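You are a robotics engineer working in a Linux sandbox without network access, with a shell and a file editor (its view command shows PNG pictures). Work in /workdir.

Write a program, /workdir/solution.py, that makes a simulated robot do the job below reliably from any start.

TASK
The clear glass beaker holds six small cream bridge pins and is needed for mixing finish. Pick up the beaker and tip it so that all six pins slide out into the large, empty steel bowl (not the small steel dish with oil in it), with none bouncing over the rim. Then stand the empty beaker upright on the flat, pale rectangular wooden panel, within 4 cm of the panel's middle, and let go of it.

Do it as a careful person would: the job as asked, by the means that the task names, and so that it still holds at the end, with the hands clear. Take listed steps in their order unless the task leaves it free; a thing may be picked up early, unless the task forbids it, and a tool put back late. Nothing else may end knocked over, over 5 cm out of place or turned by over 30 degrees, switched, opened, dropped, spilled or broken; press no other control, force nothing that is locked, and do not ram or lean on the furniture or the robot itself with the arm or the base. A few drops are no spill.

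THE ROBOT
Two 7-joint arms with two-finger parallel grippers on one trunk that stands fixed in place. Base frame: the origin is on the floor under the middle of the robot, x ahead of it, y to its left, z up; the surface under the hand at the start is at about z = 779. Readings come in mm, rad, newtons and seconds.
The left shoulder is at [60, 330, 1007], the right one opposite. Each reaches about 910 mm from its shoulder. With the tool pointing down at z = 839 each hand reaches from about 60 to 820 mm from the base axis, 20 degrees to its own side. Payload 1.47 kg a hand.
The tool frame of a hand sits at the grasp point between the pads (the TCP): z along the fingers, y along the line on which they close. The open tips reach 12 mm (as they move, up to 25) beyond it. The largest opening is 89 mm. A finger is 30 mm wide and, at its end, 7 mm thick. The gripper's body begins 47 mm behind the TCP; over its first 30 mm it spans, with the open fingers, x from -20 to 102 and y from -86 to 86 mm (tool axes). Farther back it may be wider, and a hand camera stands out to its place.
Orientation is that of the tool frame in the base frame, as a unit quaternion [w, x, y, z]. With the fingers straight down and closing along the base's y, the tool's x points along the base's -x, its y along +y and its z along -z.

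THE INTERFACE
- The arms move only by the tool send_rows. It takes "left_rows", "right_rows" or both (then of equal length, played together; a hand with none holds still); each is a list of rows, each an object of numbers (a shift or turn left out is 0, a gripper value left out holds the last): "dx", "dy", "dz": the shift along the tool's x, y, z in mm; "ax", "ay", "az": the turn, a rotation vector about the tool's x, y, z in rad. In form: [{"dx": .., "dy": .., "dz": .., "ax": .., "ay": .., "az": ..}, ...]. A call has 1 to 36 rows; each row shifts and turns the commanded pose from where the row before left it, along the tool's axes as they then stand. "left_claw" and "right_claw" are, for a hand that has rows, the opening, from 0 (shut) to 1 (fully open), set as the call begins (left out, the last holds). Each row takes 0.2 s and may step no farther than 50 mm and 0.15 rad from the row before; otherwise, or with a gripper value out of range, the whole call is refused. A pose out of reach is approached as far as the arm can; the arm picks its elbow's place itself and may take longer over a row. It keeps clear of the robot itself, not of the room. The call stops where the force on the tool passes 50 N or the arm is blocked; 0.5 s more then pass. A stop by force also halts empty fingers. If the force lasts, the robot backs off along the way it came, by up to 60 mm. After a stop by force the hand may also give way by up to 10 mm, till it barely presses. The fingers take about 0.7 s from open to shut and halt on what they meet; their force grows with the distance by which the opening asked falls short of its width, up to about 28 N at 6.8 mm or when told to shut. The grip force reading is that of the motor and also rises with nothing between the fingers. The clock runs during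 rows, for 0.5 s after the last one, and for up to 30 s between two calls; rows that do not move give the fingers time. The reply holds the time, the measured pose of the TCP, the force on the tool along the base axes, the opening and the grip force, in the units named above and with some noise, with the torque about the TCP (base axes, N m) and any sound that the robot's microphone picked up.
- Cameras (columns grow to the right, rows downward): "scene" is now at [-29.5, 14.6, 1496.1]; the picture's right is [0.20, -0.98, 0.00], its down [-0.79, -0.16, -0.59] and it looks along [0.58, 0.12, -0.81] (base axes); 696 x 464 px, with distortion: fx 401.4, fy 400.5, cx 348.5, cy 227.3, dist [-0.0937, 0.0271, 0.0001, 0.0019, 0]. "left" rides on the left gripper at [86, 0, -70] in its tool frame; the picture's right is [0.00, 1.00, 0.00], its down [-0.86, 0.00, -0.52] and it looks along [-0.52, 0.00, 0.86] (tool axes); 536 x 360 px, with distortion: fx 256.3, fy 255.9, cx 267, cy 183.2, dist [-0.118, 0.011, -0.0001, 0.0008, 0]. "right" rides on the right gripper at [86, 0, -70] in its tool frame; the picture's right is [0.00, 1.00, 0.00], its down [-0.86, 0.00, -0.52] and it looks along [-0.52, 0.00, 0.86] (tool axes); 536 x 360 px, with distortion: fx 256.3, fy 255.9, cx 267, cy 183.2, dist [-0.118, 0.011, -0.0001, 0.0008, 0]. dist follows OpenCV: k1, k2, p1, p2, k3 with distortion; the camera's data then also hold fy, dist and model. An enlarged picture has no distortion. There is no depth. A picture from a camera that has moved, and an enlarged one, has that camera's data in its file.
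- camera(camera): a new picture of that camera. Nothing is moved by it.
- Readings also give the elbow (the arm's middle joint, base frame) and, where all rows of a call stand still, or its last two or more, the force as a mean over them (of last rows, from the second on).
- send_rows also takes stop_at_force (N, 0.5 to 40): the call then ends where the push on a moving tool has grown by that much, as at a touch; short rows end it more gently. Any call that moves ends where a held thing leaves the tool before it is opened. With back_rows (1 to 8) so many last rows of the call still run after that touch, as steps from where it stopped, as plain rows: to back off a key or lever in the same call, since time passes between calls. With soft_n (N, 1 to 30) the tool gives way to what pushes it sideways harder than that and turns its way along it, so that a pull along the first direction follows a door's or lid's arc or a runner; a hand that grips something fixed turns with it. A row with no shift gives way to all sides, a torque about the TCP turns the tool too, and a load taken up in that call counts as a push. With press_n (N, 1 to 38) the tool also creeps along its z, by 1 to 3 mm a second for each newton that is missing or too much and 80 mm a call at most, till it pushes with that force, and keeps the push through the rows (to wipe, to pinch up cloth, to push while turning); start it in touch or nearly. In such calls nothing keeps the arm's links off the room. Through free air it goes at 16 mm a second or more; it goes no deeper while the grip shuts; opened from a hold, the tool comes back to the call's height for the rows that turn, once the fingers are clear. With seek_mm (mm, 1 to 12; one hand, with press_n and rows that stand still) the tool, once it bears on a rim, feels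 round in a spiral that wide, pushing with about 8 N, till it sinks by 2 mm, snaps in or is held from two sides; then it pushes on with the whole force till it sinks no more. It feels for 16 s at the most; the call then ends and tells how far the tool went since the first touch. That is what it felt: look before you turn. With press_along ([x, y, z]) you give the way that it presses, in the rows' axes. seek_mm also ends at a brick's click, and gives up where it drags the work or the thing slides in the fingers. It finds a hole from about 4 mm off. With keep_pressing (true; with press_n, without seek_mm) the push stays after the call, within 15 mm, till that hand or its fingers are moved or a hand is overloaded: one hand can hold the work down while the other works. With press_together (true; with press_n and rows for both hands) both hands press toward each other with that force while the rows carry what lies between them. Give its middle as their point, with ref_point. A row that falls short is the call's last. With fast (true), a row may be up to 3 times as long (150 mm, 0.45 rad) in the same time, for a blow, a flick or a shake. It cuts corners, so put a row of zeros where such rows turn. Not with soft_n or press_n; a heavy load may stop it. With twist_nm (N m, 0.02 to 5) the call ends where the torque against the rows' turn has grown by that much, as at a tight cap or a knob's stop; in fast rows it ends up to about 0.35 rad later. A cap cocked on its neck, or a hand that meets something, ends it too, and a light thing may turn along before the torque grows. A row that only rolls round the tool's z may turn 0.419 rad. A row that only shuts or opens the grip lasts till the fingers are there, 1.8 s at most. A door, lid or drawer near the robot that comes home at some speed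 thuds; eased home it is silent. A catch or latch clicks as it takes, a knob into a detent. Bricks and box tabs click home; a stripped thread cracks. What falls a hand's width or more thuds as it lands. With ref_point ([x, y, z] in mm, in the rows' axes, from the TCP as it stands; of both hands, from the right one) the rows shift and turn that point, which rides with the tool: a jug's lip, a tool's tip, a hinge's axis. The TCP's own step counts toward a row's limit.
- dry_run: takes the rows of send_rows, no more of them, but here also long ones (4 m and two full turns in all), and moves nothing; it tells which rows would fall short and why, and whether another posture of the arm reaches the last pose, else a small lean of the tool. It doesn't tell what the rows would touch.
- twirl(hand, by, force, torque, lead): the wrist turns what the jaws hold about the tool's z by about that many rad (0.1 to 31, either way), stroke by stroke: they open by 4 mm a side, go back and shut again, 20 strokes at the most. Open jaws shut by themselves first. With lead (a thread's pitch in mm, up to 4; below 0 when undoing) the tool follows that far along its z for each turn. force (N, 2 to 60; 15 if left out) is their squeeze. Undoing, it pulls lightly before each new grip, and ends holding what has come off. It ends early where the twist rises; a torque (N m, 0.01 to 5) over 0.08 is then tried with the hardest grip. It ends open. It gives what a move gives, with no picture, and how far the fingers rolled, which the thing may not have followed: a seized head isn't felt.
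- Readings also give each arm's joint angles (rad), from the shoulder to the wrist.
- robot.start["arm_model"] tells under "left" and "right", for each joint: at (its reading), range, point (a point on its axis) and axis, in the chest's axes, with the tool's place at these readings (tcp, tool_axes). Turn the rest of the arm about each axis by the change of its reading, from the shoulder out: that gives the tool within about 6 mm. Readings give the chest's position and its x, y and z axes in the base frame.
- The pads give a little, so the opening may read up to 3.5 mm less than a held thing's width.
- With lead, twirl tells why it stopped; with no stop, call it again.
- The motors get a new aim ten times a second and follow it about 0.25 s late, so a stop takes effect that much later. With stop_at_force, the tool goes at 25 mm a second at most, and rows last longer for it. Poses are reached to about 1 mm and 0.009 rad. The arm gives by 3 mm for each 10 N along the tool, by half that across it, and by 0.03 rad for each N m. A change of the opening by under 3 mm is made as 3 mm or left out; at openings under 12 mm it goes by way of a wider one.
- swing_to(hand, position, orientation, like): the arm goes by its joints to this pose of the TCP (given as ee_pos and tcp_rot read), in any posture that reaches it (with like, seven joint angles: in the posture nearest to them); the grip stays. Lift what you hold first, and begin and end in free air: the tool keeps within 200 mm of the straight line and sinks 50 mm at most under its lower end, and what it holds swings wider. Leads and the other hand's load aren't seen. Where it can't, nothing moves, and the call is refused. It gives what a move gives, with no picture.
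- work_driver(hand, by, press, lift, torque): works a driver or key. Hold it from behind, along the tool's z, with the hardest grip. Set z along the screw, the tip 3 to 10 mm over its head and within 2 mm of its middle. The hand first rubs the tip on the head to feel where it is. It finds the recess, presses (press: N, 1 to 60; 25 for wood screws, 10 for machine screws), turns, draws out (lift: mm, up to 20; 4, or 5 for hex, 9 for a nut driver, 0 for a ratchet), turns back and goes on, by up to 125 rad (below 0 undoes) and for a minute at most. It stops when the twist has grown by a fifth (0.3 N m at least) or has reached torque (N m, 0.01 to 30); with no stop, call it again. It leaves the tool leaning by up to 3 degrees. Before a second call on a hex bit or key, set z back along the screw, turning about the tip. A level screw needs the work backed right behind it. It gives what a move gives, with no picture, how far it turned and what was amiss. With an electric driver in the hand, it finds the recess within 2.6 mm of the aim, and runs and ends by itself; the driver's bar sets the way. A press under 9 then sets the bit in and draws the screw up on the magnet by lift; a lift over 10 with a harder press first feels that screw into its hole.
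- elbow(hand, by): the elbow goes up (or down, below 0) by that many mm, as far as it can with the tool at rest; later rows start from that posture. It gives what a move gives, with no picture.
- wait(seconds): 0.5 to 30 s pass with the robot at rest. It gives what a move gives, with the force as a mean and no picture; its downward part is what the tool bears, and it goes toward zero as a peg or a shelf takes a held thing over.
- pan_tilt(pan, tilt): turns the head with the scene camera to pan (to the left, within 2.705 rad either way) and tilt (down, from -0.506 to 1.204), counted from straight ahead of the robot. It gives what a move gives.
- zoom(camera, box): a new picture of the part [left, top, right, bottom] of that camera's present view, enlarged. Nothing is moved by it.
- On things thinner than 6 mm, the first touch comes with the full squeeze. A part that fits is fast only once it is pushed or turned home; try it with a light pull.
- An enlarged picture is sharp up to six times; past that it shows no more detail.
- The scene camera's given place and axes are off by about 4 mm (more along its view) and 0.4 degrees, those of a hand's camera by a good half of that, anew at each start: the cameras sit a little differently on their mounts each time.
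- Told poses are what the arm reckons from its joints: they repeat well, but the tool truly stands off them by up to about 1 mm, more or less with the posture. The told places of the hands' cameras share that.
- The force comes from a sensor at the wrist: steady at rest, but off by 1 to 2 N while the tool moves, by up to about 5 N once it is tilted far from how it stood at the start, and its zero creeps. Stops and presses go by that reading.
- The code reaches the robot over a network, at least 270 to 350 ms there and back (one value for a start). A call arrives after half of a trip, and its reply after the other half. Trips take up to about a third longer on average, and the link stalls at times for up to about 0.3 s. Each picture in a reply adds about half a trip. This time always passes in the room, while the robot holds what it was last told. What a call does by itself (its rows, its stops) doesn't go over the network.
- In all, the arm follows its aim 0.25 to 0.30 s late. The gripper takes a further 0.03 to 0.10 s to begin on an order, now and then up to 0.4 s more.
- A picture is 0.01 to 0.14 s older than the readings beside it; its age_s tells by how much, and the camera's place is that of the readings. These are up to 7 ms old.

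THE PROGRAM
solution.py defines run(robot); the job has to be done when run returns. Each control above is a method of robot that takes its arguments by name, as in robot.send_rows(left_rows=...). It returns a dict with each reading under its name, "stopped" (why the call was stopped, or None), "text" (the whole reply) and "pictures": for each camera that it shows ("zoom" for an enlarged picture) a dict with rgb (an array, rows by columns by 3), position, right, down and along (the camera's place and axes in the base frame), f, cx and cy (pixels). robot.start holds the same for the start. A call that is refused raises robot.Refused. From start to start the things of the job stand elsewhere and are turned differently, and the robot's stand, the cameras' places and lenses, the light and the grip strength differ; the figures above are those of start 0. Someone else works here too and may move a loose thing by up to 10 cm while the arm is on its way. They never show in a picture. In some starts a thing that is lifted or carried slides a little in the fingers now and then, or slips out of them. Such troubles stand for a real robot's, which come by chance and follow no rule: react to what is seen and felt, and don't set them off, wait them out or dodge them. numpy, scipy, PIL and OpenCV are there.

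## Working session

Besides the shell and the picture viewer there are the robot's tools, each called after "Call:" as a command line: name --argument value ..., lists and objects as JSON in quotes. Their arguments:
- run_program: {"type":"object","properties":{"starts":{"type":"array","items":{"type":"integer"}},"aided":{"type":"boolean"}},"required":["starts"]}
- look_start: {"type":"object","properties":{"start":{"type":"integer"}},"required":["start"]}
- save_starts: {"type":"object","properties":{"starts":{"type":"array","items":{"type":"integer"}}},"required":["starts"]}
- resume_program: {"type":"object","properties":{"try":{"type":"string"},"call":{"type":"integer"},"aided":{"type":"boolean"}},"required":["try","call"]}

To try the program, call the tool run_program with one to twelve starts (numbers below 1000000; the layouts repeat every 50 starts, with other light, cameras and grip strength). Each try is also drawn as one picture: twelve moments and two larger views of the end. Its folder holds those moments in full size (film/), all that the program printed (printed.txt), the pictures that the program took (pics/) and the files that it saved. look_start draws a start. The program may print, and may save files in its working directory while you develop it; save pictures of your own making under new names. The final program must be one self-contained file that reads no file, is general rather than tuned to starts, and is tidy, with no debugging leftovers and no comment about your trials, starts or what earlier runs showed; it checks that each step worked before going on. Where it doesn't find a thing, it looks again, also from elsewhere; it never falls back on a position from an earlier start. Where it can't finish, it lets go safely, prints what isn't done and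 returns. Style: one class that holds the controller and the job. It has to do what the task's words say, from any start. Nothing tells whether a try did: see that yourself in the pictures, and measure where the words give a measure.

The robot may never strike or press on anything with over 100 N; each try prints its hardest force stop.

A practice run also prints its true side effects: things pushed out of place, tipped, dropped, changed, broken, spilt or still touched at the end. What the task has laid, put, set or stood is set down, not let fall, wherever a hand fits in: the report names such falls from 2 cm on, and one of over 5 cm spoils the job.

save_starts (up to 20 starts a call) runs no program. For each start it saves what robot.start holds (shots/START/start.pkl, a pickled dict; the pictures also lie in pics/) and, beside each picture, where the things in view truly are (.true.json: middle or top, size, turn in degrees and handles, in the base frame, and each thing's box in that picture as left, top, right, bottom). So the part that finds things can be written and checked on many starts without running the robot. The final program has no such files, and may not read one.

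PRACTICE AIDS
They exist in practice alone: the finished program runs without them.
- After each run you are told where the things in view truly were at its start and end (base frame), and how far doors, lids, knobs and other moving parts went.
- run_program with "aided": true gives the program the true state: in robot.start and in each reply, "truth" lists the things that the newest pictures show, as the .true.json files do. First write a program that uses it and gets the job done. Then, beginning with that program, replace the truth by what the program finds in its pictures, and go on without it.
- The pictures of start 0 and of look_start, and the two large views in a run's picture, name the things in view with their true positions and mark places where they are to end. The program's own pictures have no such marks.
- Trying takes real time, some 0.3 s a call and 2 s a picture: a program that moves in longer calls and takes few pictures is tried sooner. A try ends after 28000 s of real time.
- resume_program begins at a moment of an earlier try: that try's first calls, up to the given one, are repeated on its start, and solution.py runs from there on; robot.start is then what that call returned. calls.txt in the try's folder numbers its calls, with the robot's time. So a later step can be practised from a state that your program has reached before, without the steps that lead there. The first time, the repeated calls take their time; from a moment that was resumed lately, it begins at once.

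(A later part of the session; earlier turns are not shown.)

```bash
cd /workdir && cat devwrap.py && cat tools_show.py geo.py mont.py && ls runs runs/006*
```

```text
# ---- development wrapper ----
import time as _time
np.set_printoptions(precision=1, suppress=True, linewidth=220)
_NAMES = {'beaker': 'mixing beaker', 'bowl': 'steel parts dish', 'panel': 'spruce panel'}
class _Spy:
    def __init__(s, r):
        s.r = r; s.start = r.start; s.Refused = r.Refused; s.T = {}; s.n = 0; s.pins = []; s.note(r.start)
    def note(s, rep):
        s.fresh = set()
        for t in rep.get('truth') or []:
            if t['name'] in _NAMES.values():
                old = s.T.get(t['name'])
                if old and t['name'] != 'mixing beaker' and np.linalg.norm(np.subtract(old['centre'], t['centre'])) > 2:
                    print('   !! MOVED', t['name'], old['centre'], t['centre'])
                s.T[t['name']] = t; s.fresh.add(t['name'])
        s.pins = [t['centre'] for t in rep.get('truth') or [] if t['name'] == 'bridge pin']
    def __getattr__(s, name):
        def f(**k):
            s.n += 1
            try: rep = getattr(s.r, name)(**k)
            except s.Refused as e:
                print('   !! REFUSED', name, e); raise
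            s.note(rep)
            if 'time' in rep:
                h = 'left' if 'left_rows' in k or k.get('hand') == 'left' else 'right'
                extra = [l for l in rep['text'].split('\n') if not l.startswith(('left_', 'right_', 'chest', 'head', 'time', 'right joints', 'left joints'))]
                b = s.T.get('mixing beaker') if 'mixing beaker' in s.fresh else None
                print('#%d %.0fs %s %s n%d' % (s.n, rep['time'], name, h[0], len(k.get(h + '_rows', []))), [round(x) for x in rep[h + '_ee_pos']], [round(x, 2) for x in rep[h + '_joint angles']], 'F', rep[h + '_contact_force'], 'op', rep[h + '_opening'], rep[h + '_finger_force'],
                      (b['centre'], b['tilt']) if b else '', ('!! STOP ' + str(rep['stopped'])) if rep['stopped'] else '', ('!! ' + str(extra)) if extra else '')
            return rep
        return f
class _Dev(BeakerJob):
    def match(self, pic, thing, centre, reach, *a, **k):
        r = BeakerJob.match(pic, thing, centre, reach, *a, **k); t = self.robot.T.get(_NAMES[thing])
        print('     match #%d' % self.robot.n, thing, 'reach', reach, '%.2f' % r[0], r[1], 'err', r[1] - t['centre'][:2] if t else '')
        return r
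    def fit_rim(self, pic, beaker, spans):
        sc, B = BeakerJob.fit_rim(pic, beaker, spans); t = self.robot.T.get('mixing beaker')
        d = inv(beaker) @ B; c = place(B, [[0, 0, 47.5]])[0]
        g = inv(self.side_grip) if True else None
        rel = self.side_grip @ inv(self.tool()) @ B
        print('     rim #%d %.2f' % (self.robot.n, sc), 'in hand', place(rel, [[0, 0, GRIP_HEIGHT]])[0] - [0, 0, GRIP_HEIGHT], 'pitch %.1f' % np.degrees(rotvec(rel)[1]), 'tilt %.1f' % np.degrees(np.arccos(np.clip(B[2, 2], -1, 1))), 'err', (c - t['centre'], t['tilt']) if t else '')
        return sc, B
    def strain(self, joints, keys):
        s, q = BeakerJob.strain(self, joints, keys)
        print('     strain min %.2f of %d' % (s.min(), len(s)), q[s.argmin()].round(2).tolist())
        return s, q
def run(robot):
    j = _Dev(_Spy(robot))
    try: j.run()
    finally: print('front %.1f' % np.degrees(j.front))
import pickle, json, glob, numpy as np, sys
from PIL import Image
def load(s):
    d=pickle.load(open(f'shots/{s}/start.pkl','rb'))
    T={}
    for c in ['scene','left','right']:
        for t in json.load(open(f'shots/{s}/pics/000_{c}.true.json'))['things']:
            T[t['name']]=t
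    return d,T
if __name__=='__main__':
    for s in range(20):
        d,T=load(s)
        print(s, d['left_ee_pos'], d['right_ee_pos'], d['head pan, tilt'], d['chest position'])
        for n,t in T.items(): print('    ',n,t['centre'],t['size'],t['yaw'],t['foot_top_z'])
import numpy as np, cv2
from scipy.spatial.transform import Rotation as Rot
def project(p,P):
    d=np.asarray(P,float)-p['position']
    z=d@p['along']; x=(d@p['right'])/z; y=(d@p['down'])/z
    ok=z>1
    if 'dist' in p:
        k1,k2,p1,p2,k3=p['dist']; r2=x*x+y*y; ok&=r2<2.6
        g=1+r2*(k1+r2*(k2+r2*k3))
        x,y=x*g+2*p1*x*y+p2*(r2+2*x*x), y*g+p1*(r2+2*y*y)+2*p2*x*y
    return np.stack([np.where(ok,p['f']*x+p['cx'],-1e4),np.where(ok,p.get('fy',p['f'])*y+p['cy'],-1e4)],-1)
def ray(p,uv):
    K=np.array([[p['f'],0,p['cx']],[0,p.get('fy',p['f']),p['cy']],[0,0,1]])
    xy=cv2.undistortPoints(np.array(uv,float).reshape(-1,1,2),K,np.array(p.get('dist',np.zeros(5)),float)).reshape(-1,2)
    d=xy[:,:1]*p['right']+xy[:,1:]*p['down']+p['along']
    return d/np.linalg.norm(d,axis=1,keepdims=True)
def tri(obs):
    A=np.zeros((3,3));b=np.zeros(3)
    for p,uv in obs:
        d=ray(p,uv)[0];M=np.eye(3)-np.outer(d,d);A+=M;b+=M@p['position']
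    return np.linalg.solve(A,b)
def loadpic(base):
    import json
    from PIL import Image
    p={k:(np.array(v) if isinstance(v,list) else v) for k,v in json.load(open(base+'.json')).items()}
    p['rgb']=np.array(Image.open(base+'.png').convert('RGB'))
    return p
import sys,glob
from PIL import Image, ImageDraw
def mont(fs,out,cols=3,w=536):
    ims=[Image.open(f).convert('RGB') for f in fs]
    ims=[i.resize((w,int(i.height*w/i.width))) for i in ims]
    h=max(i.height for i in ims); rows=(len(ims)+cols-1)//cols
    W=Image.new('RGB',(w*cols,h*rows))
    for k,(i,f) in enumerate(zip(ims,fs)):
        ImageDraw.Draw(i).text((3,3),'/'.join(f.split('/')[-3:]),fill=(255,255,0)); W.paste(i,((k%cols)*w,(k//cols)*h))
    W.save(out)
if __name__=='__main__':
    mont(sys.argv[3:],'/workdir/pics/a.png',int(sys.argv[1]),int(sys.argv[2]))
runs:
003_start0
004_start0
005_start0
006_start0

runs/006_start0:
calls.txt
film
film.png
pics
printed.txt
solution.py
```

```bash
cd /workdir && cat job.py devwrap.py > solution.py && cat runs/006_start0/printed.txt | cut -c1-260
```

```text
     match #0 beaker reach 800 0.64 [445.  18.] err [ 0. -4.]
     match #0 beaker reach 800 0.82 [448.  22.] err [3. 0.]
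     match #0 beaker reach 800 0.78 [442.  20.] err [-3. -2.]
     match #1 beaker reach 30 0.78 [450.  24.] err [5. 2.]
     match #1 bowl reach 800 0.97 [ 609.2 -266.7] err [-1.8 -3.7]
     match #1 bowl reach 800 0.82 [ 616.2 -265. ] err [ 5.2 -2. ]
     match #1 bowl reach 800 0.92 [ 606.2 -263.8] err [-4.8 -0.8]
     match #2 bowl reach 30 1.00 [ 609.2 -266.7] err [-1.8 -3.7]
     match #2 panel reach 800 1.00 [418.3 318.7] err [ 1.3 -2.3]
     match #2 panel reach 800 0.82 [421.2 324.9] err [4.2 3.9]
     match #2 panel reach 800 0.99 [414.2 326.2] err [-2.8  5.2]
     match #3 panel reach 30 1.00 [416.6 316.9] err [-0.4 -4.1]
#4 7s send_rows l n8 [309, 460, 1227] [1.1, -0.9, -0.61, 1.67, -0.57, 2.19, -2.81] F [0.2, -0.1, 0.0] op 88.8 0.1 ([445.0, 22.0, 827.0], 0)  
#5 9s pan_tilt r n0 [362, -150, 1129] [1.07, -0.45, -0.39, 1.97, -0.17, 1.59, -2.43] F [0.4, 0.1, -0.1] op 88.8 0.0 ([445.0, 22.0, 827.0], 0)  
     strain min 0.00 of 52 [0.19, 0.42, 0.12, 2.16, 1.5, 1.31, -2.56]
     strain min 0.00 of 288 [1.5, 1.23, -1.44, 1.97, 0.47, 0.9, -1.63]
#7 12s swing_to r n0 [467, -55, 1021] [0.9, 0.22, -0.87, 2.14, 1.43, 1.67, -2.32] F [1.8, -1.8, -2.1] op 88.8 0.0 ([445.0, 22.0, 827.0], 0)  
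#8 14s send_rows r n3 [468, -55, 932] [0.81, 0.44, -0.78, 2.16, 1.52, 1.72, -2.52] F [1.7, -1.6, -2.0] op 88.8 0.1 ([445.0, 22.0, 827.0], 0)  
     match #9 beaker reach 130 0.82 [446.  16.] err [ 1. -6.]
#10 16s send_rows r n5 [463, -63, 840] [0.73, 0.7, -0.72, 2.13, 1.61, 1.8, -2.71] F [1.6, -1.8, -2.1] op 88.8 0.0 ([445.0, 22.0, 827.0], 0)  
     rim #11 0.65 in hand [80.4  0.4 -7.3] pitch 0.1 tilt 0.0 err (array([ 0.9, -5.6,  0.4]), 0)
#12 20s send_rows r n10 [454, -19, 832] [0.79, 0.69, -0.66, 2.13, 1.68, 1.73, -2.69] F [1.5, -1.9, -1.8] op 88.8 0.0 ([445.0, 22.0, 827.0], 0)  
     rim #13 0.64 in hand [34.2 -0.1  1.9] pitch -0.0 tilt 0.0 err (array([ 1. , -6.2,  1. ]), 0)
#14 22s send_rows r n7 [446, 15, 832] [0.84, 0.67, -0.61, 2.14, 1.75, 1.66, -2.67] F [1.8, -2.0, -1.8] op 88.8 0.0 ([445.0, 22.0, 827.0], 0)  
     rim #15 0.52 in hand [ 0.7 -0.   1.5] pitch 0.0 tilt 0.0 err (array([ 0.9, -5.5,  1. ]), 0)
#16 25s send_rows r n5 [446, 15, 832] [0.84, 0.67, -0.61, 2.14, 1.74, 1.66, -2.67] F [1.5, -2.0, -1.9] op 68.4 27.7 ([445.0, 22.0, 827.0], 0)  
     rim #17 0.63 in hand [ 3.7 -0.5  0.3] pitch -3.8 tilt 3.8 err (array([ 0.4, -2.3, -0.1]), 0)
#18 27s send_rows r n3 [446, 15, 847] [0.87, 0.63, -0.64, 2.15, 1.74, 1.66, -2.65] F [1.7, -1.6, -3.0] op 68.4 27.6 ([445.0, 22.0, 841.0], 0)  
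     rim #19 0.62 in hand [ 4.1 -0.5 -0.1] pitch -3.8 tilt 3.8 err (array([ 0.7, -1.9,  0.2]), 0)
#20 30s send_rows r n4 [445, 14, 892] [0.89, 0.5, -0.68, 2.18, 1.67, 1.62, -2.57] F [1.2, -1.9, -3.2] op 68.4 28.2 ([444.0, 22.0, 887.0], 0)  
     rim #21 0.62 in hand [ 3.2 -0.7  0.1] pitch -3.8 tilt 3.6 err (array([ 0.8, -3.3, -0. ]), 0)
     match #22 bowl reach 130 0.40 [ 560.4 -136.7] err [-50.6 126.3]
     strain min 0.00 of 24 [1.49, 1.08, -1.37, 1.98, 0.26, 0.86, -1.49]
#23 35s send_rows r n16 [593, -333, 926] [1.06, 0.36, -1.25, 2.04, 0.76, 0.93, -2.08] F [-0.1, -0.9, -1.5] op 68.4 27.8 ([595.0, -335.0, 917.0], 65)  
     rim #24 0.47 in hand [ 3.2 -0.1  0.6] pitch -3.5 tilt 61.4 err (array([-0.4, -0.7,  2.8]), 65)
     match #25 bowl reach 130 0.67 [ 612.9 -266.7] err [ 1.9 -3.7]
#26 39s send_rows r n9 [596, -324, 909] [1.28, 0.56, -1.35, 2.06, 0.59, 0.8, -1.9] F [-0.7, -0.4, -0.6] op 68.4 27.5 ([598.0, -329.0, 901.0], 85)  
     rim #27 0.43 in hand [ 3.5 -0.3  1.6] pitch -3.1 tilt 81.8 err (array([-0.2,  1.4,  3. ]), 85)
     match #28 bowl reach 130 0.71 [ 613.4 -270.7] err [ 2.4 -7.7]
#29 48s send_rows r n33 [596, -293, 891] [1.48, 1.12, -1.4, 1.97, 0.34, 0.86, -1.56] F [-2.0, 0.9, 0.9] op 68.4 27.4 ([599.0, -302.0, 888.0], 125)  
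     rim #30 0.58 in hand [ 2.6 -0.7  0.8] pitch -3.8 tilt 121.0 err (array([-1.1,  2. ,  1.4]), 125)
#31 52s send_rows r n14 [598, -338, 925] [1.01, 0.38, -1.21, 2.02, 0.77, 0.95, -2.1] F [0.3, -1.0, -1.7] op 68.4 27.8 ([600.0, -340.0, 916.0], 65)  
     rim #32 0.48 in hand [ 3.3 -0.1  1.4] pitch -2.8 tilt 62.0 err (array([-0.4, -0.9,  3.2]), 65)
#34 58s send_rows r n17 [446, 15, 890] [0.88, 0.51, -0.66, 2.18, 1.68, 1.63, -2.58] F [1.7, -2.0, -3.3] op 67.6 26.4 ([445.0, 21.0, 882.0], 6)  
     rim #35 0.70 in hand [ 1.5  0.5 -3.4] pitch -7.2 tilt 8.0 err (array([ 0.2, -3.1, -0.3]), 6)
     match #36 panel reach 130 1.00 [416.6 315.2] err [-0.4 -5.8]
     strain min 0.00 of 12 [1.25, 0.44, -0.49, 1.98, 2.08, 0.97, -2.34]
#37 63s send_rows r n13 [418, 310, 884] [1.24, 0.73, -0.4, 1.7, 2.23, 0.94, -2.37] F [1.3, -2.4, -2.8] op 67.6 27.0 ([419.0, 315.0, 875.0], 2)  
     rim #38 0.66 in hand [ 0.9  0.5 -3.3] pitch -7.2 tilt 4.0 err (array([-0.5, -3.1,  0.3]), 2)
     match #39 panel reach 130 0.83 [410.5 322.2] err [-6.5  1.2]
#40 66s send_rows r n4 [411, 317, 853] [1.24, 0.8, -0.38, 1.68, 2.28, 0.94, -2.41] F [1.2, -2.4, -3.3] op 67.6 26.5 ([411.0, 322.0, 844.0], 2)  
     rim #41 0.65 in hand [ 1.2 -0.1 -2.5] pitch -7.8 tilt 4.3 err (array([-0.2, -3.7,  0.7]), 2)
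#42 69s send_rows r n12 [410, 318, 849] [1.23, 0.81, -0.38, 1.67, 2.28, 0.94, -2.41] F [1.6, -2.4, -1.6] op 67.6 26.7 ([411.0, 323.0, 840.0], 2) !! STOP stopped in row 9 (right hand): the force on the tool changed by as much as was asked; the commanded pose no
#43 71s send_rows r n5 [410, 318, 849] [1.24, 0.81, -0.38, 1.67, 2.29, 0.93, -2.42] F [1.3, -2.2, -1.9] op 88.8 0.0 ([411.0, 324.0, 839.0], 0)  
#44 73s send_rows r n7 [412, 238, 862] [1.19, 0.62, -0.4, 1.96, 2.22, 1.04, -2.5] F [1.3, -2.1, -1.8] op 88.8 0.1 ([411.0, 324.0, 839.0], 0)  
#45 75s send_rows r n4 [410, 246, 962] [1.23, 0.41, -0.41, 1.94, 2.05, 0.89, -2.31] F [1.1, -2.4, -1.4] op 88.8 0.0 ([411.0, 324.0, 839.0], 0)  
front -0.0
```

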